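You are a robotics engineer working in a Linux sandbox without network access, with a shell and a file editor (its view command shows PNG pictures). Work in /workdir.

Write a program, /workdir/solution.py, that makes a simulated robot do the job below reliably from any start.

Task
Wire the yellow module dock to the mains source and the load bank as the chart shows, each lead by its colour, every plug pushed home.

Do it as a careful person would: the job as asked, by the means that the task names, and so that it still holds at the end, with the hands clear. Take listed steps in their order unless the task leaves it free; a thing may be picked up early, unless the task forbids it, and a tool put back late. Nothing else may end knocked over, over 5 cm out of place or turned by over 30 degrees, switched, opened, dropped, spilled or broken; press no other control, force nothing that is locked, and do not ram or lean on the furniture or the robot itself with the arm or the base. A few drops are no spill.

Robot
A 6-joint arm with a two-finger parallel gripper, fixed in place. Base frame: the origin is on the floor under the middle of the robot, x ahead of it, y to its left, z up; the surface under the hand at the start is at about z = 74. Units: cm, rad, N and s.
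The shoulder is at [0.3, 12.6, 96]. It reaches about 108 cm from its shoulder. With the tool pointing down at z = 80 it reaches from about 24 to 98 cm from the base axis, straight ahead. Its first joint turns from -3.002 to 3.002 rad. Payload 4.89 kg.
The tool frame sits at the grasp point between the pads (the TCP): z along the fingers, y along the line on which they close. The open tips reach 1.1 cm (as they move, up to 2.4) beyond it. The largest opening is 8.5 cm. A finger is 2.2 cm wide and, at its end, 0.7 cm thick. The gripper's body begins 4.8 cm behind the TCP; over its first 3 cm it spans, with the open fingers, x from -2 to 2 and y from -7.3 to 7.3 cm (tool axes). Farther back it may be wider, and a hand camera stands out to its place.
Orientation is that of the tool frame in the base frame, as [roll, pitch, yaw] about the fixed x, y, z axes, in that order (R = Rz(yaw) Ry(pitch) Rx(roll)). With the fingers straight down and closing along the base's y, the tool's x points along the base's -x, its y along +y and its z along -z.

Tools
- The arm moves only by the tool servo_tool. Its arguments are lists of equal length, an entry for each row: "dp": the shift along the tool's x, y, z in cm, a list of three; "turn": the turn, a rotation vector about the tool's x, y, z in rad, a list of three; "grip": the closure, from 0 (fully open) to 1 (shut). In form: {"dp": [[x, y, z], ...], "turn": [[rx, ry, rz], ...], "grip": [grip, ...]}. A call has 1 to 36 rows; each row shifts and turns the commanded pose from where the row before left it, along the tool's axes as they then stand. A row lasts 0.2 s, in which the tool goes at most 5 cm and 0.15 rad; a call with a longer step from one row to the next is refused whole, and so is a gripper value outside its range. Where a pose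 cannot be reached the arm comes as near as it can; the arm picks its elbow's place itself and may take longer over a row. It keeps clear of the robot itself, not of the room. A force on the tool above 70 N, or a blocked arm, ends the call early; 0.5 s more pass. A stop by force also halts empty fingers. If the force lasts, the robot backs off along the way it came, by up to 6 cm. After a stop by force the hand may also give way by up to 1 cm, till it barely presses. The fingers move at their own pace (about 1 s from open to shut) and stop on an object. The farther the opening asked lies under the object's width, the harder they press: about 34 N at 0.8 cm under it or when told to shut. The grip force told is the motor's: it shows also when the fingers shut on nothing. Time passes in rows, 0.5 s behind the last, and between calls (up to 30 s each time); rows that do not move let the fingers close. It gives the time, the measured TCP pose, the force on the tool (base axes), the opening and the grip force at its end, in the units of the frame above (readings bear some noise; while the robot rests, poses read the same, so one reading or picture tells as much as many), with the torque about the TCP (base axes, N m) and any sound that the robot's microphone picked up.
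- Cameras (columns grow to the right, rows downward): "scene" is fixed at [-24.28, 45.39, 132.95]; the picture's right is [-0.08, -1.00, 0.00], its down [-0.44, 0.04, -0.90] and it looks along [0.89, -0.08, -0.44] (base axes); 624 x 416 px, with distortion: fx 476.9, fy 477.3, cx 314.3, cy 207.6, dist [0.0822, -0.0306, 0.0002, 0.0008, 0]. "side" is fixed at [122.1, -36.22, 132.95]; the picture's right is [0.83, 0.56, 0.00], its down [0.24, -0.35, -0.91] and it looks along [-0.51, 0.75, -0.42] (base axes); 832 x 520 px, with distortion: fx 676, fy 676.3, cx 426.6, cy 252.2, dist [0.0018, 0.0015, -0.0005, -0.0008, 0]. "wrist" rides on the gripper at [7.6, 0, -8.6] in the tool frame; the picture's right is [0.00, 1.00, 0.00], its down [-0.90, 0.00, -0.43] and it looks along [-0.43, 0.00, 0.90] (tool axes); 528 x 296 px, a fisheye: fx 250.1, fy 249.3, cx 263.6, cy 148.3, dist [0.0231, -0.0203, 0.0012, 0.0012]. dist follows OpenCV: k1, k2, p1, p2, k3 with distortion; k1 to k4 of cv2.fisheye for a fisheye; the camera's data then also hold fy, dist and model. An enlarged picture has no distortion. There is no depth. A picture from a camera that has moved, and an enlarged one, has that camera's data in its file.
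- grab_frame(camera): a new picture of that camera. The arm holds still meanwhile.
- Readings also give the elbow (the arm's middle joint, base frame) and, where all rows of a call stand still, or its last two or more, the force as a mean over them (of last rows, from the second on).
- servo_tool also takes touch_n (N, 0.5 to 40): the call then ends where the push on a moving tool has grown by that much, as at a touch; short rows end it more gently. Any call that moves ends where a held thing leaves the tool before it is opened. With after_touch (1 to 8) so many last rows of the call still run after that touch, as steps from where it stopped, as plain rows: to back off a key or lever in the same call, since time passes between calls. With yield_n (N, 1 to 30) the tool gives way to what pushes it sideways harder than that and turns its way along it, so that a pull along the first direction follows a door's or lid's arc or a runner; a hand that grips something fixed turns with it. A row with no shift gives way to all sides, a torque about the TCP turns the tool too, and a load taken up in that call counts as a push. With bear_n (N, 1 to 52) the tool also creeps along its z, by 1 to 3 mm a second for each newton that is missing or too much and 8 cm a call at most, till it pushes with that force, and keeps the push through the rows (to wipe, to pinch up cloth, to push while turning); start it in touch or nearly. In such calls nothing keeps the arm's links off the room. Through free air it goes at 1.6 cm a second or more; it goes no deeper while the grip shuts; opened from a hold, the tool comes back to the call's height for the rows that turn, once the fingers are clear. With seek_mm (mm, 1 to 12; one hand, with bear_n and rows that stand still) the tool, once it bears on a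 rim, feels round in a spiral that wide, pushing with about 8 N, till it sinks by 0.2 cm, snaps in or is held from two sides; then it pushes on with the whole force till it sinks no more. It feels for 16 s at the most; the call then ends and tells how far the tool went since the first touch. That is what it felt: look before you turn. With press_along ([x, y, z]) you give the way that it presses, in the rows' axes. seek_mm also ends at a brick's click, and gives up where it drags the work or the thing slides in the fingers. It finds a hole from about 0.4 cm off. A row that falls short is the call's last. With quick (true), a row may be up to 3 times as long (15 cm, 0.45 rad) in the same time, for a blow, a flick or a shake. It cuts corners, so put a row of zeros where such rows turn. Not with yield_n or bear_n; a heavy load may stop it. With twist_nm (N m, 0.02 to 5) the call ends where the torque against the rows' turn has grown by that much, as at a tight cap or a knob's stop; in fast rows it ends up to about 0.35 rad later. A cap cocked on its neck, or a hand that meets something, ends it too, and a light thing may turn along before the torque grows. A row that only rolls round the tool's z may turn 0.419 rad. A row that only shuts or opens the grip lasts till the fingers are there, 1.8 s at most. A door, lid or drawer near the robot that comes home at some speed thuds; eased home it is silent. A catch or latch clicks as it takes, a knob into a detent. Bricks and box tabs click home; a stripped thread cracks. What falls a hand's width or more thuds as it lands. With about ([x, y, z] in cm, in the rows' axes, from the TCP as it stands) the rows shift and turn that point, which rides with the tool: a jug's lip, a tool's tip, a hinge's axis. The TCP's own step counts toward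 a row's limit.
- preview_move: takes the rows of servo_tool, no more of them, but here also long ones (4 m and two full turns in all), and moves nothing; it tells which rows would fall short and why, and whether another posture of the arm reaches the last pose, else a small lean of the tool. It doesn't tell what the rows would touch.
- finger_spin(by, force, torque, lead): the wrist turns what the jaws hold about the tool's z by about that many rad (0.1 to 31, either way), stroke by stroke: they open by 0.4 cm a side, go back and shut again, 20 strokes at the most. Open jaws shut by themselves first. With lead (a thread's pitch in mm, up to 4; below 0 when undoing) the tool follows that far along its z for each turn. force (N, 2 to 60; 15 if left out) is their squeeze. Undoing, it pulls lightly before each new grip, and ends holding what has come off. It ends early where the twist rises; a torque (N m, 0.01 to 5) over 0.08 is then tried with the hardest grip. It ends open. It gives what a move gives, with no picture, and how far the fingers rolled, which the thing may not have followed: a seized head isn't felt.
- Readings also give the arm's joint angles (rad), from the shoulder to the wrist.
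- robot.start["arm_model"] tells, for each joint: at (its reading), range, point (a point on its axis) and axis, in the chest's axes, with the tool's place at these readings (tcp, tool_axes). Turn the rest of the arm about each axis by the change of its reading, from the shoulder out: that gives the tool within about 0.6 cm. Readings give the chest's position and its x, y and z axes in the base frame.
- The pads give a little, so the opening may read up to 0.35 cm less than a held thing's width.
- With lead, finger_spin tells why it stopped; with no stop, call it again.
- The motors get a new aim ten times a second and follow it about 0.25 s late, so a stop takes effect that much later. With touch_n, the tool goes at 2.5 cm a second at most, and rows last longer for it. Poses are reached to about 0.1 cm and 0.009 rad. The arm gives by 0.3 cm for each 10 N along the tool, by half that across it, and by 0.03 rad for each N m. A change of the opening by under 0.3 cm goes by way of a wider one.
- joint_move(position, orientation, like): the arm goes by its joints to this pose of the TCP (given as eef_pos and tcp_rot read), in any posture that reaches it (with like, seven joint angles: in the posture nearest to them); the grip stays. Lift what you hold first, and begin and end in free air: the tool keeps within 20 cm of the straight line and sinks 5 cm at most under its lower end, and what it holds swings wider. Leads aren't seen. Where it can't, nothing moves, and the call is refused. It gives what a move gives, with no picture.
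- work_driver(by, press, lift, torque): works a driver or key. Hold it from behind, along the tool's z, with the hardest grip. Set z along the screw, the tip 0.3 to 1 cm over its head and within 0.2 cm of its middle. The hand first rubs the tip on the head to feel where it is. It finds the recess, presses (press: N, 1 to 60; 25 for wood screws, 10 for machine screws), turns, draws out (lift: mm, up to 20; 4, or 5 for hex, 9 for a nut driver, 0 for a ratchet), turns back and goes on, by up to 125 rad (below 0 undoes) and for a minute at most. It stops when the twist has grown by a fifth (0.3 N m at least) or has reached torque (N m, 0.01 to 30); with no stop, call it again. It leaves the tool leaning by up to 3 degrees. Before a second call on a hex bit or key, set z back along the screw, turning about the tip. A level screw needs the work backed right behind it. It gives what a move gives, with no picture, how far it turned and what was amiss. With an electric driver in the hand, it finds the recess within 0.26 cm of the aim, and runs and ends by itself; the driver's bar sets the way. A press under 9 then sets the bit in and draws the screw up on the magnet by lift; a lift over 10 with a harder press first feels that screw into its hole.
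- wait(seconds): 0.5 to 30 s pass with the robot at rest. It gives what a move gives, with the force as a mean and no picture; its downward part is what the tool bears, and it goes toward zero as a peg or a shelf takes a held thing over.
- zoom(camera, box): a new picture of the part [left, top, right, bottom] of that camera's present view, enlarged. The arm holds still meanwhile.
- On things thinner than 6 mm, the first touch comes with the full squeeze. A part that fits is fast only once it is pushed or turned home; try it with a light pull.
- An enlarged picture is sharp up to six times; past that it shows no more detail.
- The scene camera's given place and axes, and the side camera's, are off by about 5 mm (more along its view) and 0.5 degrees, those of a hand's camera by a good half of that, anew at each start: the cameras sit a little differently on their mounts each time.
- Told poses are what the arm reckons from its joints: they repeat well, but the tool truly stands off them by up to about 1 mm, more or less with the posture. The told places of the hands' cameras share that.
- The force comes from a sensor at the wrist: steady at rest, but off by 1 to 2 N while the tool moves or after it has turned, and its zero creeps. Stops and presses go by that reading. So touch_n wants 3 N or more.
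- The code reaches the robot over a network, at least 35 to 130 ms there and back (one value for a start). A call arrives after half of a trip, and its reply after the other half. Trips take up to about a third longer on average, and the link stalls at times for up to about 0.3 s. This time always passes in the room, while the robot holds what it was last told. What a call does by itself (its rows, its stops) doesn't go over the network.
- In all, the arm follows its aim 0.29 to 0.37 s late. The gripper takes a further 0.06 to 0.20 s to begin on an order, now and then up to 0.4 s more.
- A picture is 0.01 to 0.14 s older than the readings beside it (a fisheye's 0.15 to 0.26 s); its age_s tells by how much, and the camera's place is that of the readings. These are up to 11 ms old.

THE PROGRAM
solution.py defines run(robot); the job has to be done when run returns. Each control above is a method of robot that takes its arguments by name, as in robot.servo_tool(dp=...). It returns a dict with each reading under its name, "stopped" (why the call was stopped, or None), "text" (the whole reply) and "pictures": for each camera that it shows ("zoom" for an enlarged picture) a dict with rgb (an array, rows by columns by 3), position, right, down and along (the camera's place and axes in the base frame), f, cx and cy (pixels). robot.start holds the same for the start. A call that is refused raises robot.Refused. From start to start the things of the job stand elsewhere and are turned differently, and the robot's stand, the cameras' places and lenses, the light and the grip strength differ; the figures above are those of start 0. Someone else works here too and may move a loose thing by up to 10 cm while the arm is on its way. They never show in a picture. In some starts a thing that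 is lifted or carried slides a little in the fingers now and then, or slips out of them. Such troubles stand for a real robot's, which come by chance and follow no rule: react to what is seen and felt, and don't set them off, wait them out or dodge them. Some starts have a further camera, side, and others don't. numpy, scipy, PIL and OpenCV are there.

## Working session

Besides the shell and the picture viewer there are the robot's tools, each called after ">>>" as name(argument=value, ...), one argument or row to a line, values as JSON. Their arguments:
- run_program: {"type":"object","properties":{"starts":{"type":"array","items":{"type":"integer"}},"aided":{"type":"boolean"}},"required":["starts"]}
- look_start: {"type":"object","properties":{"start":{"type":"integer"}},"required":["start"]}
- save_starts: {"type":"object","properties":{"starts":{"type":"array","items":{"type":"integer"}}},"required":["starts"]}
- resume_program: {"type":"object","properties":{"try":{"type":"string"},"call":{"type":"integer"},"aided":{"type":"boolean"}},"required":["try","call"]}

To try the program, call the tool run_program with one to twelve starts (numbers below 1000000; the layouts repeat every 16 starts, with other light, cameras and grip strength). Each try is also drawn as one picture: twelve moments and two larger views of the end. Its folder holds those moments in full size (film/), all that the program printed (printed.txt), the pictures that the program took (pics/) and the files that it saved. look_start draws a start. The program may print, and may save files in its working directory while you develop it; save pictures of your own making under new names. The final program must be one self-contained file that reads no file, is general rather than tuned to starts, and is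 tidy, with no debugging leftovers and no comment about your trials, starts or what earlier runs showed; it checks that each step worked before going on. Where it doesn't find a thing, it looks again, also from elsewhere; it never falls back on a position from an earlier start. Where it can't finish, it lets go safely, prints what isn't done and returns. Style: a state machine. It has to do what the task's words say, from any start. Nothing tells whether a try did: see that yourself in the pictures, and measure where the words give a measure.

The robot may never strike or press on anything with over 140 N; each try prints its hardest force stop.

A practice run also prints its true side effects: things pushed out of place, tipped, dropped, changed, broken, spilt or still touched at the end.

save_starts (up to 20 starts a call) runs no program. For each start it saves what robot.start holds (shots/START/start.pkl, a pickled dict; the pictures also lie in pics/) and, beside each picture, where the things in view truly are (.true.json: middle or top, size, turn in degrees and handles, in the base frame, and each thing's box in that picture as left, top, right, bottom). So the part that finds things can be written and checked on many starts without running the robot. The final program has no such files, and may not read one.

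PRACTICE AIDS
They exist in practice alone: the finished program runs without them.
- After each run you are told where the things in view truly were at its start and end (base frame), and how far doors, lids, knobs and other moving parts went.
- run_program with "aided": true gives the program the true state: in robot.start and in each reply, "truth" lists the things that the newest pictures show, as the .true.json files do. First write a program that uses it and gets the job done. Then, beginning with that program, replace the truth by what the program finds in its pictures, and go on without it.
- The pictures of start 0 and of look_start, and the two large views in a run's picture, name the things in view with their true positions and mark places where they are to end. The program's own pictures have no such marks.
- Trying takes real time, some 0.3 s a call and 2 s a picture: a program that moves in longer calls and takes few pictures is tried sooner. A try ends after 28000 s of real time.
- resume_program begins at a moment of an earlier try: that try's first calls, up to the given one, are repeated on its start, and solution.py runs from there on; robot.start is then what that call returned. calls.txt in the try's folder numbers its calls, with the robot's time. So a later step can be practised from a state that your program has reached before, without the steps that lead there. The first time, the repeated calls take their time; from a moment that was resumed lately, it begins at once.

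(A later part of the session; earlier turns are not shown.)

>>> run_program(
  starts=[7,10,11,12,13,15,16,17,19,21,22,24],
)

```text
start 7: the program ran to its end; ended at 870 s after 532 calls; force stops 0; side effects: none; picture: runs/015_start7/film.png
truly, at the start (base frame, cm): yellow power lead middle [51.4, 55.7, 74.3]; yellow test plug middle [60.2, 42.6, 74.7], turned -155.0 degrees; yellow test plug middle [64.1, 44.4, 74.7], turned -158.0 degrees; green power lead middle [36.3, 47.7, 74.3]; green test plug middle [44.4, 33.0, 74.7], turned -144.0 degrees; green test plug middle [47.9, 35.6, 74.7], turned -144.0 degrees; red power lead middle [46.3, 43.8, 74.3]; red test plug middle [55.5, 29.5, 74.7], turned -132.0 degrees; red test plug middle [58.3, 32.8, 74.7], turned 49.0 degrees; brown power lead middle [77.9, 13.7, 74.6]; brown test plug middle [72.2, 29.2, 74.7], turned -159.0 degrees; brown test plug middle [76.8, 30.7, 74.7], turned -168.0 degrees; blue power lead middle [79.8, 12.5, 74.5]; blue test plug middle [63.3, 15.7, 74.7], turned -113.0 degrees; blue test plug middle [64.7, 19.9, 74.7], turned -110.0 degrees
truly, at the end (base frame, cm): yellow power lead middle [42.0, 52.5, 80.5]; yellow test plug middle [40.9, 69.9, 81.8], turned -35.0 degrees; yellow test plug middle [59.8, 51.1, 86.4], turned -45.0 degrees; green power lead middle [44.2, 46.9, 81.2]; green test plug middle [63.7, 47.2, 86.4], turned 179.0 degrees; green test plug middle [44.8, 66.0, 81.8], turned -45.0 degrees; red power lead middle [41.9, 44.8, 76.8]; red test plug middle [38.3, 29.2, 64.4], turned -40.0 degrees; red test plug middle [48.7, 62.1, 81.8], turned 135.0 degrees; brown power lead middle [74.5, 19.2, 79.5]; brown test plug middle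 [73.1, 37.8, 86.4], turned 136.0 degrees; brown test plug middle [92.9, 18.0, 81.8], turned 135.0 degrees; blue power lead middle [69.0, 17.7, 77.4]; blue test plug middle [49.2, 17.6, 67.1], turned 5.0 degrees; blue test plug middle [89.0, 21.9, 81.8], turned 135.0 degrees
Not done: the red plug is not in dock W; the blue plug is not in dock -.

start 10: the program ran to its end; ended at 920 s after 460 calls; force stops 0; side effects: none; picture: runs/015_start10/film.png
truly, at the start (base frame, cm): yellow power lead middle [49.6, 63.9, 74.4]; yellow test plug middle [61.5, 51.8, 74.7], turned 53.0 degrees; yellow test plug middle [63.5, 55.2, 74.7], turned 53.0 degrees; green power lead middle [35.7, 40.4, 71.9]; green test plug middle [50.3, 32.8, 74.7], turned -106.0 degrees; green test plug middle [51.3, 37.0, 74.7], turned -104.0 degrees; red power lead middle [45.5, 58.3, 74.3]; red test plug middle [55.0, 44.5, 74.7], turned -135.0 degrees; red test plug middle [58.2, 47.1, 74.7], turned 45.0 degrees; brown power lead middle [74.9, 21.3, 74.6]; brown test plug middle [68.0, 37.2, 74.7], turned -161.0 degrees; brown test plug middle [72.4, 37.1, 74.7], turned 27.0 degrees; blue power lead middle [71.6, 25.6, 74.6]; blue test plug middle [56.3, 30.0, 74.7], turned 70.0 degrees; blue test plug middle [55.9, 32.9, 74.7], turned 65.0 degrees
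truly, at the end (base frame, cm): yellow power lead middle [43.8, 56.1, 79.0]; yellow test plug middle [59.8, 58.1, 86.4], turned 139.0 degrees; yellow test plug middle [40.9, 77.0, 81.8], turned -49.0 degrees; green power lead middle [44.3, 53.4, 80.2]; green test plug middle [63.7, 54.2, 86.4], turned -45.0 degrees; green test plug middle [44.8, 73.1, 81.8], turned -45.0 degrees; red power lead middle [48.5, 50.8, 80.3]; red test plug middle [67.6, 50.3, 86.4], turned -45.0 degrees; red test plug middle [48.7, 69.2, 81.8], turned 136.0 degrees; brown power lead middle [73.0, 25.9, 79.8]; brown test plug middle [73.1, 44.8, 86.4], turned 134.0 degrees; brown test plug middle [92.9, 25.0, 81.8], turned 132.0 degrees; blue power lead middle [73.7, 25.8, 79.2]; blue test plug middle [89.0, 28.9, 81.8], turned -46.0 degrees; blue test plug middle [77.0, 40.9, 86.4], turned -45.0 degrees
All ten plugs are home.

start 11: the program crashed; ended at 653 s after 298 calls; force stops 4, the hardest at 119 N; side effects: lt red cord is still touched; picture: runs/015_start11/film.png
truly, at the start (base frame, cm): yellow power lead middle [51.0, 63.5, 74.4]; yellow test plug middle [61.4, 51.1, 74.7], turned -144.0 degrees; yellow test plug middle [64.8, 53.7, 74.7], turned -144.0 degrees; green power lead middle [37.1, 43.2, 74.2]; green test plug middle [50.7, 33.2, 74.7], turned -119.0 degrees; green test plug middle [52.7, 37.0, 74.7], turned -119.0 degrees; red power lead middle [51.7, 55.2, 74.3]; red test plug middle [57.8, 39.5, 74.7], turned -153.0 degrees; red test plug middle [61.6, 41.5, 74.7], turned 29.0 degrees; brown power lead middle [84.9, 26.4, 74.3]; brown test plug middle [72.4, 34.8, 74.7], turned -108.0 degrees; brown test plug middle [73.7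, 38.9, 74.7], turned -109.0 degrees; blue power lead middle [83.1, 15.1, 74.3]; blue test plug middle [67.9, 22.3, 74.7], turned 57.0 degrees; blue test plug middle [70.3, 25.9, 74.7], turned 58.0 degrees
truly, at the end (base frame, cm): yellow power lead middle [51.9, 63.5, 80.2]; yellow test plug middle [40.9, 77.0, 81.8], turned -45.0 degrees; yellow test plug middle [63.5, 39.7, 74.8], turned 12.0 degrees; green power lead middle [37.1, 43.2, 74.2]; green test plug middle [50.7, 33.2, 74.7], turned -119.0 degrees; green test plug middle [52.7, 37.0, 74.7], turned -119.0 degrees; red power lead middle [52.3, 52.7, 95.6]; red test plug middle [67.3, 50.2, 86.7], turned -138.0 degrees; red test plug middle [48.5, 68.7, 82.2], turned 132.0 degrees; brown power lead middle [84.9, 26.4, 74.3]; brown test plug middle [72.4, 34.8, 74.7], turned -108.0 degrees; brown test plug middle [73.7, 38.9, 74.7], turned -109.0 degrees; blue power lead middle [83.1, 15.1, 74.3]; blue test plug middle [67.9, 22.3, 74.7], turned 57.0 degrees; blue test plug middle [70.3, 25.9, 74.7], turned 58.0 degrees; docked power module middle [85.4, 65.6, 84.2], turned -45.0 degrees
Traceback (most recent call last):
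  File "solution.py", line 1449, in run
    Job(robot).run()
    ~~~~~~~~~~~~~~^^
  File "solution.py", line 1013, in run
    state = getattr(self, "on_" + state.name.lower())()
  File "solution.py", line 1199, in on_inspect
    views = self.look_around(self.plug.middle, 11, 35, self.misses[self.colour] // 2)
  File "solution.py", line 1042, in look_around
    views = [self.look(point, [self.station.heading, roll, lean], distance, half)
             ~~~~~~~~~^^^^^^^^^^^^^^^^^^^^^^^^^^^^^^^^^^^^^^^^^^^^^^^^^^^^^^^^^^^
  File "solution.py", line 1034, in look
    return self.arm.picture(point, half)
           ~~~~~~~~~~~~~~~~^^^^^^^^^^^^^
  File "solution.py", line 253, in picture
    reply = self.robot.zoom(camera="wrist", box=[left, top, right, bottom])
Refused: the box must be [left, top, right, bottom]

start 12: the program ran to its end; ended at 1011 s after 445 calls; force stops 0; side effects: none; picture: runs/015_start12/film.png
truly, at the start (base frame, cm): yellow power lead middle [54.1, 38.7, 74.6]; yellow test plug middle [69.1, 28.7, 74.7], turned -118.0 degrees; yellow test plug middle [69.2, 35.3, 74.7], turned 55.0 degrees; green power lead middle [34.2, 46.2, 74.3]; green test plug middle [41.9, 31.3, 74.7], turned -146.0 degrees; green test plug middle [45.5, 33.7, 74.7], turned -146.0 degrees; red power lead middle [51.4, 41.6, 74.3]; red test plug middle [58.5, 25.8, 74.7], turned -144.0 degrees; red test plug middle [61.8, 29.3, 74.8], turned -85.0 degrees; brown power lead middle [79.2, 4.4, 74.3]; brown test plug middle [70.4, 18.7, 74.7], turned -156.0 degrees; brown test plug middle [74.3, 20.5, 74.7], turned -156.0 degrees; blue power lead middle [66.5, 0.7, 74.3]; blue test plug middle [56.2, 14.1, 74.7], turned 30.0 degrees; blue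 test plug middle [60.0, 16.2, 74.7], turned 30.0 degrees
truly, at the end (base frame, cm): yellow power lead middle [48.6, 40.1, 79.8]; yellow test plug middle [44.5, 59.3, 81.8], turned -45.0 degrees; yellow test plug middle [63.4, 40.4, 86.4], turned 135.0 degrees; green power lead middle [50.4, 37.4, 80.8]; green test plug middle [48.4, 55.4, 81.8], turned -54.0 degrees; green test plug middle [67.3, 36.5, 86.4], turned -45.0 degrees; red power lead middle [53.4, 34.5, 80.2]; red test plug middle [52.1, 51.4, 81.8], turned 135.0 degrees; red test plug middle [71.0, 32.6, 86.4], turned -45.0 degrees; brown power lead middle [77.4, 7.9, 80.6]; brown test plug middle [76.7, 27.1, 86.4], turned -44.0 degrees; brown test plug middle [96.4, 7.4, 81.8], turned 131.0 degrees; blue power lead middle [75.9, 6.6, 80.1]; blue test plug middle [80.5, 23.3, 86.4], turned -45.0 degrees; blue test plug middle [92.6, 11.2, 81.8], turned -43.0 degrees
All ten plugs are home.

start 13: the program ran to its end; ended at 684 s after 343 calls; force stops 0; side effects: none; picture: runs/015_start13/film.png
truly, at the start (base frame, cm): yellow power lead middle [59.8, 54.8, 74.3]; yellow test plug middle [68.5, 40.5, 74.7], turned -142.0 degrees; yellow test plug middle [71.9, 43.1, 74.7], turned 41.0 degrees; green power lead middle [40.9, 40.7, 74.3]; green test plug middle [53.8, 30.0, 74.7], turned -122.0 degrees; green test plug middle [56.1, 33.6, 74.7], turned -122.0 degrees; red power lead middle [52.3, 50.2, 74.3]; red test plug middle [61.3, 36.0, 74.7], turned -141.0 degrees; red test plug middle [64.7, 38.8, 74.7], turned 40.0 degrees; brown power lead middle [82.5, 10.2, 74.4]; brown test plug middle [78.5, 26.4, 74.7], turned -172.0 degrees; brown test plug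 middle [82.9, 27.1, 74.7], turned -173.0 degrees; blue power lead middle [74.0, 12.6, 74.4]; blue test plug middle [60.9, 23.3, 74.7], turned -135.0 degrees; blue test plug middle [64.1, 26.1, 74.7], turned -135.0 degrees
truly, at the end (base frame, cm): yellow power lead middle [49.3, 52.6, 81.0]; yellow test plug middle [48.0, 69.9, 81.8], turned 133.0 degrees; yellow test plug middle [66.9, 51.1, 86.4], turned -47.0 degrees; green power lead middle [51.3, 46.2, 80.7]; green test plug middle [70.8, 47.2, 86.4], turned -45.0 degrees; green test plug middle [51.9, 66.0, 81.8], turned 135.0 degrees; red power lead middle [55.2, 43.8, 80.9]; red test plug middle [74.7, 43.3, 86.4], turned 136.0 degrees; red test plug middle [55.8, 62.2, 81.8], turned -45.0 degrees; brown power lead middle [82.3, 18.2, 80.5]; brown test plug middle [80.2, 37.7, 86.4], turned -45.0 degrees; brown test plug middle [100.0, 18.0, 81.8], turned -43.0 degrees; blue power lead middle [81.2, 18.7, 79.1]; blue test plug middle [84.1, 33.9, 86.4], turned 135.0 degrees; blue test plug middle [96.1, 21.9, 81.8], turned 135.0 degrees
All ten plugs are home.

start 15: the program ran to its end; ended at 807 s after 387 calls; force stops 0; side effects: none; picture: runs/015_start15/film.png
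truly, at the start (base frame, cm): yellow power lead middle [45.2, 52.2, 74.3]; yellow test plug middle [59.6, 43.6, 74.7], turned -114.0 degrees; yellow test plug middle [61.4, 47.5, 74.7], turned 69.0 degrees; green power lead middle [33.3, 39.7, 74.1]; green test plug middle [46.8, 29.7, 74.7], turned -118.0 degrees; green test plug middle [48.9, 33.5, 74.7], turned -118.0 degrees; red power lead middle [50.9, 41.1, 74.3]; red test plug middle [62.8, 29.3, 74.7], turned -128.0 degrees; red test plug middle [65.5, 32.7, 74.7], turned 53.0 degrees; brown power lead middle [91.2, 10.2, 74.6]; brown test plug middle [80.4, 23.2, 74.8], turned -127.0 degrees; brown test plug middle [84.0, 25.2, 74.7], turned 34.0 degrees; blue power lead middle [84.6, 13.6, 74.3]; blue test plug middle [68.1, 16.3, 74.7], turned 75.0 degrees; blue test plug middle [69.1, 20.5, 74.7], turned 73.0 degrees
truly, at the end (base frame, cm): yellow power lead middle [44.1, 47.8, 80.8]; yellow test plug middle [63.4, 47.5, 86.4], turned 133.0 degrees; yellow test plug middle [44.5, 66.4, 81.8], turned 135.0 degrees; green power lead middle [47.5, 42.7, 80.9]; green test plug middle [67.2, 43.6, 86.4], turned -45.0 degrees; green test plug middle [48.4, 62.5, 81.8], turned -45.0 degrees; red power lead middle [52.4, 39.8, 80.8]; red test plug middle [71.1, 39.7, 86.4], turned -11.0 degrees; red test plug middle [52.2, 58.5, 81.8], turned 139.0 degrees; brown power lead middle [79.1, 14.7, 80.7]; brown test plug middle [76.7, 34.2, 86.4], turned -44.0 degrees; brown test plug middle [96.4, 14.4, 81.8], turned 135.0 degrees; blue power lead middle [77.7, 18.4, 80.1]; blue test plug middle [80.6, 30.3, 86.4], turned -44.0 degrees; blue test plug middle [92.5, 18.3, 81.8], turned 163.0 degrees
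All ten plugs are home.

start 16: the program ran to its end; ended at 676 s after 341 calls; force stops 0; side effects: none; picture: runs/015_start16/film.png
truly, at the start (base frame, cm): yellow power lead middle [42.4, 56.1, 74.3]; yellow test plug middle [52.5, 42.9, 74.7], turned -131.0 degrees; yellow test plug middle [55.6, 46.2, 74.7], turned -121.0 degrees; green power lead middle [35.2, 38.4, 74.3]; green test plug middle [43.9, 24.0, 74.7], turned -143.0 degrees; green test plug middle [47.3, 26.7, 74.7], turned -142.0 degrees; red power lead middle [39.0, 41.5, 74.7]; red test plug middle [49.9, 29.4, 74.7], turned -143.0 degrees; red test plug middle [53.7, 33.3, 74.7], turned -118.0 degrees; brown power lead middle [77.7, 15.7, 74.3]; brown test plug middle [63.7, 25.2, 74.7], turned -133.0 degrees; brown test plug middle [66.6, 28.1, 74.7], turned -132.0 degrees; blue power lead middle [76.3, 11.5, 74.5]; blue test plug middle [60.3, 15.8, 74.7], turned 67.0 degrees; blue test plug middle [61.3, 19.5, 74.7], turned 63.0 degrees
truly, at the end (base frame, cm): yellow power lead middle [37.4, 47.6, 80.5]; yellow test plug middle [56.3, 47.5, 86.4], turned 118.0 degrees; yellow test plug middle [37.4, 66.4, 81.8], turned -46.0 degrees; green power lead middle [41.0, 43.2, 80.1]; green test plug middle [60.2, 43.6, 86.4], turned -43.0 degrees; green test plug middle [41.3, 62.5, 81.8], turned -50.0 degrees; red power lead middle [46.2, 40.2, 80.5]; red test plug middle [64.0, 39.7, 86.4], turned 134.0 degrees; red test plug middle [45.2, 58.6, 81.8], turned 134.0 degrees; brown power lead middle [71.9, 15.6, 81.0]; brown test plug middle [69.6, 34.2, 86.4], turned -61.0 degrees; brown test plug middle [89.4, 14.4, 81.8], turned 134.0 degrees;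 blue power lead middle [72.2, 12.9, 81.1]; blue test plug middle [73.5, 30.3, 86.4], turned -43.0 degrees; blue test plug middle [85.5, 18.3, 81.8], turned -36.0 degrees
All ten plugs are home.

start 17: the program ran to its end; ended at 644 s after 337 calls; force stops 0; side effects: none; picture: runs/015_start17/film.png
truly, at the start (base frame, cm): yellow power lead middle [43.6, 61.1, 74.3]; yellow test plug middle [49.3, 45.4, 74.7], turned -154.0 degrees; yellow test plug middle [53.2, 47.2, 74.7], turned 28.0 degrees; green power lead middle [31.6, 50.6, 74.3]; green test plug middle [36.0, 34.4, 74.7], turned -158.0 degrees; green test plug middle [39.9, 36.1, 74.7], turned -158.0 degrees; red power lead middle [43.3, 49.1, 74.4]; red test plug middle [52.5, 35.1, 74.7], turned -135.0 degrees; red test plug middle [55.5, 38.2, 74.7], turned 46.0 degrees; brown power lead middle [68.5, 17.1, 74.7]; brown test plug middle [63.6, 33.2, 74.7], turned -168.0 degrees; brown test plug middle [67.9, 33.8, 74.7], turned -168.0 degrees; blue power lead middle [60.7, 18.7, 74.4]; blue test plug middle [44.9, 24.3, 74.7], turned -116.0 degrees; blue test plug middle [46.8, 28.2, 74.7], turned -116.0 degrees
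truly, at the end (base frame, cm): yellow power lead middle [35.9, 52.8, 79.9]; yellow test plug middle [33.9, 69.9, 81.8], turned -41.0 degrees; yellow test plug middle [52.7, 51.1, 86.4], turned -44.0 degrees; green power lead middle [37.6, 49.6, 80.1]; green test plug middle [56.6, 47.2, 86.4], turned -45.0 degrees; green test plug middle [37.8, 66.0, 81.8], turned -45.0 degrees; red power lead middle [42.0, 49.3, 81.1]; red test plug middle [60.5, 43.3, 86.4], turned -46.0 degrees; red test plug middle [41.6, 62.1, 81.8], turned 6.0 degrees; brown power lead middle [67.6, 18.8, 79.4]; brown test plug middle [66.1, 37.7, 86.4], turned 135.0 degrees; brown test plug middle [85.8, 18.0, 81.8], turned 134.0 degrees; blue power lead middle [66.5, 19.5, 79.6]; blue test plug middle [69.9, 33.9, 86.4], turned -47.0 degrees; blue test plug middle [81.9, 21.9, 81.8], turned 136.0 degrees
All ten plugs are home.

start 19: the program ran to its end; ended at 712 s after 355 calls; force stops 0; side effects: none; picture: runs/015_start19/film.png
truly, at the start (base frame, cm): yellow power lead middle [55.4, 52.6, 74.3]; yellow test plug middle [66.6, 40.1, 74.7], turned -131.0 degrees; yellow test plug middle [69.5, 43.4, 74.7], turned 52.0 degrees; green power lead middle [41.4, 53.6, 74.3]; green test plug middle [46.9, 37.7, 74.7], turned -154.0 degrees; green test plug middle [50.7, 39.6, 74.7], turned -154.0 degrees; red power lead middle [44.8, 40.0, 74.5]; red test plug middle [59.3, 31.9, 74.7], turned -107.0 degrees; red test plug middle [60.5, 36.0, 74.7], turned 74.0 degrees; brown power lead middle [82.0, 17.0, 74.5]; brown test plug middle [73.1, 31.1, 74.7], turned 23.0 degrees; brown test plug middle [76.5, 32.9, 74.7], turned 28.0 degrees; blue power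 lead middle [82.7, 17.4, 74.5]; blue test plug middle [66.2, 19.5, 74.7], turned 72.0 degrees; blue test plug middle [67.0, 23.5, 74.8], turned 66.0 degrees
truly, at the end (base frame, cm): yellow power lead middle [44.4, 53.9, 79.2]; yellow test plug middle [63.3, 54.6, 86.4], turned 137.0 degrees; yellow test plug middle [44.5, 73.5, 81.8], turned 136.0 degrees; green power lead middle [47.7, 50.6, 80.2]; green test plug middle [67.2, 50.7, 86.3], turned 119.0 degrees; green test plug middle [48.4, 69.6, 81.8], turned -45.0 degrees; red power lead middle [50.5, 48.9, 79.6]; red test plug middle [71.1, 46.8, 86.4], turned -46.0 degrees; red test plug middle [52.3, 65.7, 81.8], turned -45.0 degrees; brown power lead middle [85.9, 24.9, 83.5]; brown test plug middle [76.7, 41.2, 86.4], turned -44.0 degrees; brown test plug middle [96.5, 21.5, 81.8], turned -44.0 degrees; blue power lead middle [76.2, 21.9, 80.0]; blue test plug middle [80.5, 37.4, 86.4], turned -45.0 degrees; blue test plug middle [92.5, 25.4, 81.8], turned -47.0 degrees
All ten plugs are home.

start 21: the program ran to its end; ended at 665 s after 354 calls; force stops 0; side effects: none; picture: runs/015_start21/film.png
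truly, at the start (base frame, cm): yellow power lead middle [46.5, 46.8, 74.3]; yellow test plug middle [59.1, 35.7, 74.7], turned -124.0 degrees; yellow test plug middle [61.5, 39.3, 74.7], turned 58.0 degrees; green power lead middle [24.2, 44.0, 74.3]; green test plug middle [37.4, 33.6, 74.7], turned -121.0 degrees; green test plug middle [39.6, 37.2, 74.7], turned -121.0 degrees; red power lead middle [37.5, 38.8, 74.4]; red test plug middle [51.8, 29.8, 74.7], turned -109.0 degrees; red test plug middle [53.2, 33.9, 74.7], turned 72.0 degrees; brown power lead middle [81.5, 15.6, 74.3]; brown test plug middle [69.8, 24.9, 74.7], turned -112.0 degrees; brown test plug middle [71.3, 28.9, 74.7], turned -113.0 degrees; blue power lead middle [69.8, 3.1, 74.3]; blue test plug middle [58.5, 15.6, 74.7], turned 35.0 degrees; blue test plug middle [62.0, 18.0, 74.7], turned 35.0 degrees
truly, at the end (base frame, cm): yellow power lead middle [39.0, 48.5, 79.6]; yellow test plug middle [37.4, 66.4, 81.8], turned 143.0 degrees; yellow test plug middle [56.3, 47.5, 86.4], turned -45.0 degrees; green power lead middle [41.5, 42.3, 79.6]; green test plug middle [60.2, 43.6, 86.4], turned -41.0 degrees; green test plug middle [41.3, 62.5, 81.8], turned 136.0 degrees; red power lead middle [43.4, 40.8, 79.5]; red test plug middle [64.0, 39.8, 86.4], turned 136.0 degrees; red test plug middle [45.2, 58.6, 81.8], turned 133.0 degrees; brown power lead middle [72.5, 17.2, 80.8]; brown test plug middle [89.4, 14.4, 81.8], turned 135.0 degrees; brown test plug middle [69.6, 34.2, 86.4], turned -45.0 degrees; blue power lead middle [68.7, 13.6, 80.0]; blue test plug middle [73.5, 30.3, 86.4], turned -45.0 degrees; blue test plug middle [85.5, 18.3, 81.8], turned 135.0 degrees
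All ten plugs are home.

start 22: the program ran to its end; ended at 989 s after 512 calls; force stops 0; side effects: none; picture: runs/015_start22/film.png
truly, at the start (base frame, cm): yellow power lead middle [45.5, 49.6, 74.3]; yellow test plug middle [54.7, 35.3, 74.7], turned -132.0 degrees; yellow test plug middle [57.5, 38.5, 74.7], turned 51.0 degrees; green power lead middle [33.2, 41.1, 74.4]; green test plug middle [43.3, 27.2, 74.7], turned -137.0 degrees; green test plug middle [45.9, 30.8, 74.7], turned -137.0 degrees; red power lead middle [28.3, 50.5, 74.5]; red test plug middle [42.0, 41.3, 74.7], turned 62.0 degrees; red test plug middle [44.3, 44.5, 74.7], turned 64.0 degrees; brown power lead middle [79.2, 20.4, 74.3]; brown test plug middle [64.4, 28.2, 74.7], turned -125.0 degrees; brown test plug middle [66.8, 31.7, 74.7], turned -126.0 degrees; blue power lead middle [66.9, 12.0, 74.3]; blue test plug middle [51.7, 19.2, 74.7], turned 57.0 degrees; blue test plug middle [54.0, 22.8, 74.7], turned 58.0 degrees
truly, at the end (base frame, cm): yellow power lead middle [26.1, 47.6, 73.4]; yellow test plug middle [21.2, 36.9, 53.9], turned 23.0 degrees; yellow test plug middle [33.9, 69.9, 81.8], turned -46.0 degrees; green power lead middle [37.3, 46.5, 79.4]; green test plug middle [56.6, 47.2, 86.4], turned -45.0 degrees; green test plug middle [37.8, 66.0, 81.8], turned -47.0 degrees; red power lead middle [42.0, 43.9, 79.6]; red test plug middle [60.5, 43.3, 86.4], turned 135.0 degrees; red test plug middle [41.7, 62.1, 81.8], turned -46.0 degrees; brown power lead middle [68.8, 20.6, 79.8]; brown test plug middle [85.8, 18.0, 81.8], turned 135.0 degrees; brown test plug middle [66.1, 37.7, 86.4], turned -42.0 degrees; blue power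 lead middle [67.5, 17.5, 78.9]; blue test plug middle [69.9, 33.9, 86.4], turned -43.0 degrees; blue test plug middle [81.9, 21.9, 81.8], turned 140.0 degrees
Not done: the yellow plug is not in dock U.

start 24: the program ran to its end; ended at 960 s after 453 calls; force stops 0; side effects: none; picture: runs/015_start24/film.png
truly, at the start (base frame, cm): yellow power lead middle [47.5, 70.5, 74.5]; yellow test plug middle [55.5, 56.9, 74.7], turned -160.0 degrees; yellow test plug middle [59.5, 58.5, 74.8], turned 4.0 degrees; green power lead middle [29.4, 54.9, 74.3]; green test plug middle [40.1, 41.9, 74.7], turned -133.0 degrees; green test plug middle [43.0, 45.1, 74.7], turned -134.0 degrees; red power lead middle [45.3, 61.8, 74.3]; red test plug middle [50.9, 46.0, 74.7], turned -155.0 degrees; red test plug middle [54.8, 47.9, 74.7], turned 28.0 degrees; brown power lead middle [82.0, 30.4, 74.3]; brown test plug middle [71.0, 40.6, 74.7], turned -116.0 degrees; brown test plug middle [72.9, 44.5, 74.7], turned -119.0 degrees; blue power lead middle [69.0, 17.5, 74.3]; blue test plug middle [60.4, 31.9, 74.7], turned 24.0 degrees; blue test plug middle [64.3, 33.6, 74.7], turned 24.0 degrees
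truly, at the end (base frame, cm): yellow power lead middle [37.8, 61.7, 82.0]; yellow test plug middle [56.3, 61.7, 86.4], turned -45.0 degrees; yellow test plug middle [37.4, 80.5, 81.8], turned -45.0 degrees; green power lead middle [40.2, 57.3, 81.3]; green test plug middle [60.2, 57.8, 86.4], turned -45.0 degrees; green test plug middle [41.3, 76.7, 81.8], turned 134.0 degrees; red power lead middle [45.0, 55.0, 81.0]; red test plug middle [64.1, 53.9, 86.4], turned 115.0 degrees; red test plug middle [45.2, 72.8, 81.8], turned -61.0 degrees; brown power lead middle [72.2, 31.0, 80.5]; brown test plug middle [89.4, 28.6, 81.8], turned 135.0 degrees; brown test plug middle [69.6, 48.4, 86.4], turned -45.0 degrees; blue power lead middle [68.4, 28.0, 79.8]; blue test plug middle [73.5, 44.5, 86.4], turned -35.0 degrees; blue test plug middle [85.5, 32.5, 81.8], turned 134.0 degrees
All ten plugs are home.
```

```bash
cd /workdir && python3 summ.py 015 | cut -c1-250
```

```text
# 015_start7 Not done: the red plug is not in dock W; the blue plug is not in dock -. | cycles 16
 6    |hov  |  |  |  
 7 brown (load, +) INS>GRA>CAR>ENT>PUS>REG>PUS [14.51 -4.18 0.71] [-0.84 0.55 0.01] 1.00 firm [1.78 0. 0.31] o3.2 t0.00 c0.04  |hov fit 1.00 | [ 0.31 -0.06 0.01 0.28 -0. ] fit 0.88 | -0.03 -0.03 -0.08 1.01 | depth 1.29 proud 0.65 fit 1.00  ; depth 1.
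 10    |hov  |  |  |  
 11    |hov  |  |  |  
 12    |hov  |  |  |  
 13    |hov  |  |  |  
 14    |hov  |  |  |  
 15    |hov  |  |  |  
 16    |hov  |  |  |  
# 015_start10 All ten plugs are home. | cycles 14
 1 yellow (source, U) INS>GRA>CAR>SET [-6.81 -4.92 0.78] [0.99 0.13 0.01] 1.00 firm [ 0.1 -0.01 0.41] o5.8 t0.75 c1.60  |hov fit 1.00 | [ 1.51 -0.07 0. 0.4 0.14] fit 0.72 [ 1.28 -0.02 0. 0.48 0.05] fit 0.50 [1.19 0.02 0. 0.5 0.02] fit 0.49 |  |  
 4 green (source, V) INS>GRA>CAR>ENT>PUS [ -3.61 -22.59 0.77] [0.86 0.51 0.01] 1.00 firm [-0.25 0. 0.21] o3.2 t0.00 c0.00  |hov fit 1.00 | [ 0.47 -0. 0.01 0.18 -0.01] fit 0.92 | 0.06 1.06 | depth 1.92 proud 0.08 fit 0.99 snap 
 5 yellow (dock, U) INS>GRA>SET [ 0.82 -9.11 0.78] [0.58 0.81 0.01] 1.00 firm [0.17 0. 0.21] o3.2 t0.00 c0.00 ('dock', 'W') |hov fit 1.00 |  |  |  
 6 yellow (dock, U) INS>GRA>SET [ 3.15 -11.31 0.79] [0.59 0.81 0.01] 0.93 firm [ 0.15 -0.06 0.21] o3.2 t0.00 c0.18 ('dock', 'W') |hov fit 0.88 |  |  |  
 10 brown (load, +) INS>GRA>CAR>ENT>PUS [11.89 -7.57 0.83] [-0.95 0.31 0. ] 0.97 firm [ 2.04 -0.06 0.2 ] o3.2 t0.00 c0.03  |hov fit 1.00 | [ 0.61 -0.04 0.01 0.18 -0.01] fit 0.96 | -0.13 1.11 | depth 2.16 proud -0.00 fit 1.00 snap 
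 11 brown (dock, +) INS>GRA>CAR>ENT>PUS [ 8.71 -10.9 0.85] [-0.88 0.47 0. ] 1.00 firm [1.87 0. 0.2 ] o3.2 t0.00 c0.03  |hov fit 1.00 | [ 0.51 -0.01 0.01 0.18 -0.01] fit 0.94 | -0.21 1.12 | depth 2.03 proud -0.00 fit 1.00 snap 
 12 blue (load, -) INS>GRA>SET [ 4.8 -23.82 0.75] [-0.99 -0.16 0.01] 0.96 plug [2.52 0. 0.01] o1.5 t0.00 c2.52  |hov fit 1.00 |  |  |  
 13 blue (load, -) INS>GRA>CAR>ENT>PUS [ 6.79 -26.46 1.1 ] [-0.92 -0.37 0.13] 0.99 firm [ 3.03 -0.1 0.33] o4.0 t0.30 c0.48  |hov fit 0.97 | [ 0.03 -0.02 0.01 0.31 -0.01] fit 0.85 | -0.50 1.19 | depth 2.05 proud -0.00 fit 1.00 snap 
# 015_start11 ot.zoom(camera="wrist", box=[left, top, right, bottom])
           ~~~~~~~~~~~~^^
Refused: the box must be [left, top, right, bottom] | cycles 9
 2 yellow (source, U) INS>GRA>CAR>ENT>SET [-6.95 -5.36 0.7 ] [-0.99 0.13 -0.01] 0.88 firm [ 1.48 -0.01 0.29] o5.8 t-0.75 c1.04  |hov fit 0.82 | [ 1.56 -0.04 -0. 0.28 -0.01] fit 0.49 [ 1.63 -0.06 -0. 0.29 -0.01] fit 0.46 [ 1.64 -0.1 0. 0.28 -0.03] fit
 3 yellow (source, U) INS>GRA>CAR>ENT>PUS [ -5.33 -11.28 0.78] [0.34 0.94 0.01] 0.93 firm [0.44 0. 0.41] o3.2 t0.00 c0.26 wary  |hov fit 0.88 | [ 0.48 -0.01 0. 0.41 0.07] fit 0.54 [ 0.69 0.11 -0. 0.29 -0.03] fit 0.55 [ 0.47 -0.08 0. 0.4 0.07] fit 0.6
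 4 yellow (dock, U) INS  |hov  |  |  |  
 5 yellow (dock, U) INS  |hov  |  |  |  
 6 yellow (dock, U) INS  |hov  |  |  |  
 8 yellow (dock, U) INS>GRA>SET [-6.55 2.79 0.92] [-0.86 -0.51 -0.03] 0.63 cable [0.32 0. 0.6 ] o3.6 t0.70 c6.68  |hov  |  |  |  
 9 yellow (dock, U) INS>GRA>SET [-1.94 -1.37 0.74] [0.98 0.22 0.01] 0.89 plug [ 0.19 -0.01 0.61] o4.8 t0.75 c3.30 wary  |hov fit 1.00 |  |  |  
 10 green (source, V) INS  |hov  |  |  |  ['HARD passed its']
# 015_start12 All ten plugs are home. | cycles 14
 5 yellow (dock, U) INS>GRA>SET [-11.74 -3.77 0.82] [0.97 0.24 0.01] 1.00 firm [-0.25 -0. 0.41] o4.0 t0.30 c0.68 ('dock', 'V') |hov fit 1.00 |  |  |  
 6 yellow (dock, U) INS>GRA>SET [ -9.77 -17.93 0.88] [0.85 0.53 0.01] 0.89 firm [-0.22 -0.06 0.21] o3.2 t0.00 c0.55 wary ('dock', 'V') |hov fit 0.86 |  |  |  
 7 green (dock, V) INS>GRA>CAR>SET [-20.34 -18.91 0.83] [ 1. -0.09 0.03] 0.77 firm [-0.88 0.06 0.23] o3.2 t0.00 c1.12 wary  |hov fit 0.71 |  |  |  
 12 blue (load, -) INS>GRA>CAR [ 2.84 -21.21 0.78] [-0.96 0.26 0.01] 1.00 firm [2.09 0. 0.21] o3.2 t0.00 c0.01  |hov fit 1.00 |  |  |  
 15 blue (dock, -) CHE  |hov  |  |  |  ["('dock', 'W') proud 0.24 fit 1.00", "('source', 'W') proud 0.21 fit 1.00"]
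# 015_start13 All ten plugs are home. | cycles 10
 1 yellow (source, U) INS>GRA>CAR>ENT>PUS [-3.85 -7.84 0.71] [ 0.99 -0.11 0.01] 1.00 firm [-0.89 0.06 0.01] o3.2 t0.00 c0.17  |hov fit 1.00 | [ 0.55 -0.05 0.01 -0.04 0. ] fit 0.92 | 0.04 -0.05 -0.11 1.04 | depth 1.94 proud -0.00 fit 1.00 snap 
 11 blue (dock, -) CHE  |hov  |  |  |  ['HARD unreach']
# 015_start15 All ten plugs are home. | cycles 11
 1 yellow (source, U) INS>GRA>CAR>ENT>PUS [-13.88 -3.07 0.74] [0.93 0.36 0.01] 1.00 firm [-0.11 -0. 0.41] o3.1 t0.30 c1.04  |hov fit 1.00 | [0.97 0.07 0.01 0.39 0. ] fit 0.82 | -0.28 1.15 | depth 2.02 proud 0.09 fit 1.00 snap 
 2 red (source, W) INS>GRA>CAR>ENT>PUS [ -0.54 -10.62 0.77] [0.99 0.13 0.01] 1.00 firm [-0.65 0. 0.21] o3.2 t0.00 c0.00  |hov fit 1.00 | [0.5 0.05 0.01 0.18 0. ] fit 0.93 | -0.26 1.08 | depth 2.01 proud -0.00 fit 1.00 snap 
 5 green (source, V) INS>GRA>CAR>SET [-12.76 -22.03 0.82] [0.96 0.29 0.01] 1.00 firm [-0.49 0.06 0.21] o3.2 t0.00 c1.51 wary  |hov fit 1.00 |  |  |  
 6 green (source, V) INS>GRA>CAR>ENT>PUS [-10.55 -23.14 0.77] [0.98 0.2 0.01] 1.00 firm [-0.59 -0.06 0.21] o2.3 t0.00 c1.41 wary  |hov fit 1.00 | [ 0.51 0.06 0. 0.17 -0. ] fit 0.90 | -0.25 0.11 -0.02 1.06 | depth 1.97 proud -0.00 fit 1.00 snap 
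# 015_start16 All ten plugs are home. | cycles 10
 5 green (source, V) INS>GRA>CAR>ENT>PUS [ -4.14 -22.65 0.75] [ 0.99 -0.12 0.01] 1.00 firm [-0.9 0. 0.21] o3.2 t0.00 c0.00 wary  |hov fit 1.00 | [ 0.32 -0.1 0.01 0.19 -0. ] fit 0.85 | 0.13 1.11 | depth 1.72 proud -0.00 fit 0.99 snap 
# 015_start17 All ten plugs are home. | cycles 10
# 015_start19 All ten plugs are home. | cycles 10
 1 yellow (source, U) INS>GRA>CAR>ENT>PUS [-0.27 -5.23 0.79] [1. 0.07 0.01] 1.00 firm [ 0.04 -0.01 0.41] o5.8 t0.75 c1.54  |hov fit 1.00 | [0.28 0.08 0.01 0.37 0.02] fit 0.86 | -0.27 1.04 | depth 2.11 proud -0.00 fit 1.00 snap 
 4 red (source, W) INS>GRA>CAR>ENT>PUS [-15.41 -15.88 1.24] [ 0.84 0.47 -0.25] 1.00 firm [-0.29 0.06 0.14] o3.2 t0.00 c0.76 wary  |hov fit 0.94 | [0.75 0.09 0.01 0.35 0. ] fit 0.78 [0.84 0.08 0.01 0.34 0. ] fit 0.78 [0.85 0.1 0.01 0.35 0. ] fit 0.78 
 8 brown (dock, +) INS>GRA>CAR>ENT>PUS [ 10.93 -13.58 0.88] [-0.95 0.31 -0. ] 1.00 firm [2.05 0. 0.2 ] o3.2 t0.00 c0.00  |hov fit 1.00 | [ 0.25 0.1 0.01 0.18 -0.01] fit 0.86 | -0.31 1.11 | depth 2.07 proud -0.00 fit 1.00 snap 
 11 blue (dock, -) CHE  |hov  |  |  |  ['HARD unreach']
# 015_start21 All ten plugs are home. | cycles 11
 4 red (dock, W) INS>GRA>CAR [ -3.1 -17.37 0.72] [0.9 0.44 0.01] 1.00 firm [-0.33 0. 0.21] o3.2 t0.00 c0.00  |hov fit 1.00 |  |  |  
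# 015_start22 Not done: the yellow plug is not in dock U. | cycles 17
 4 red (dock, W) INS>GRA>SET [-13.62 -16.39 0.73] [0.93 0.36 0.01] 1.00 firm [-0.42 0. 0.21] o3.2 t0.00 c0.00 ('dock', 'U') |hov fit 1.00 |  |  |  
 5 red (dock, W) INS>GRA>CAR>SET [-13.02 -23.78 0.97] [ 0.87 0.47 -0.12] 0.93 firm [-0.27 -0.18 0.07] o2.3 t0.00 c1.58  |hov fit 0.97 | [ 0.24 0. -0. -0.14 0. ] fit 0.94 |  |  
 8    |hov  |  |  |  
 12 blue (dock, -) INS>GRA>CAR [ 9.79 -24.91 0.75] [-0.99 -0.17 0.01] 1.00 firm [2.53 0. 0.21] o3.2 t0.00 c0.00  |hov fit 1.00 |  |  |  
 14 yellow (dock, U) INS  |hov  |  |  |  
 15    |hov  |  |  |  ['HARD unreach']
 16    |hov  |  |  |  
 17    |hov  |  |  |  ['HARD unreach']
# 015_start24 All ten plugs are home. | cycles 15
 1 yellow (source, U) INS>GRA [-7.99 -1.44 0.78] [ 0.93 -0.37 -0.01] 1.00 plug [1.23 0.01 0.46] o3.8 t-0.75 c3.26  |hov fit 0.73 |  |  |  
 3 yellow (source, U) INS>GRA [-7.06 -0.62 0.78] [ 0.98 -0.2 -0.01] 1.00 plug [1.21 0.01 0.6 ] o6.4 t-0.95 c3.62  |hov fit 0.94 |  |  |  
 4 yellow (source, U) INS>GRA>SET [-9.6 -5.39 0.74] [ 0.91 -0.42 0. ] 1.00 plug [ 1.47 -0. 0.3 ] o3.4 t-0.45 c2.46  |hov fit 1.00 |  |  |  
 5 yellow (source, U) INS>GRA>CAR>SET [ -9.58 -10.31 0.72] [ 0.99 -0.15 0.01] 1.00 firm [-0.93 0. 0.21] o3.2 t0.00 c0.04  |hov fit 1.00 | [ 0.34 0. 0.01 -0.09 -0. ] fit 0.89 |  |  
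 11 brown (load, +) INS>GRA>CAR [13.42 -5.92 0.81] [-0.94 -0.33 -0. ] 0.98 firm [ 1.94 -0. 0.3 ] o5.8 t-0.75 c1.21 wary  |hov fit 0.97 |  |  |  
```

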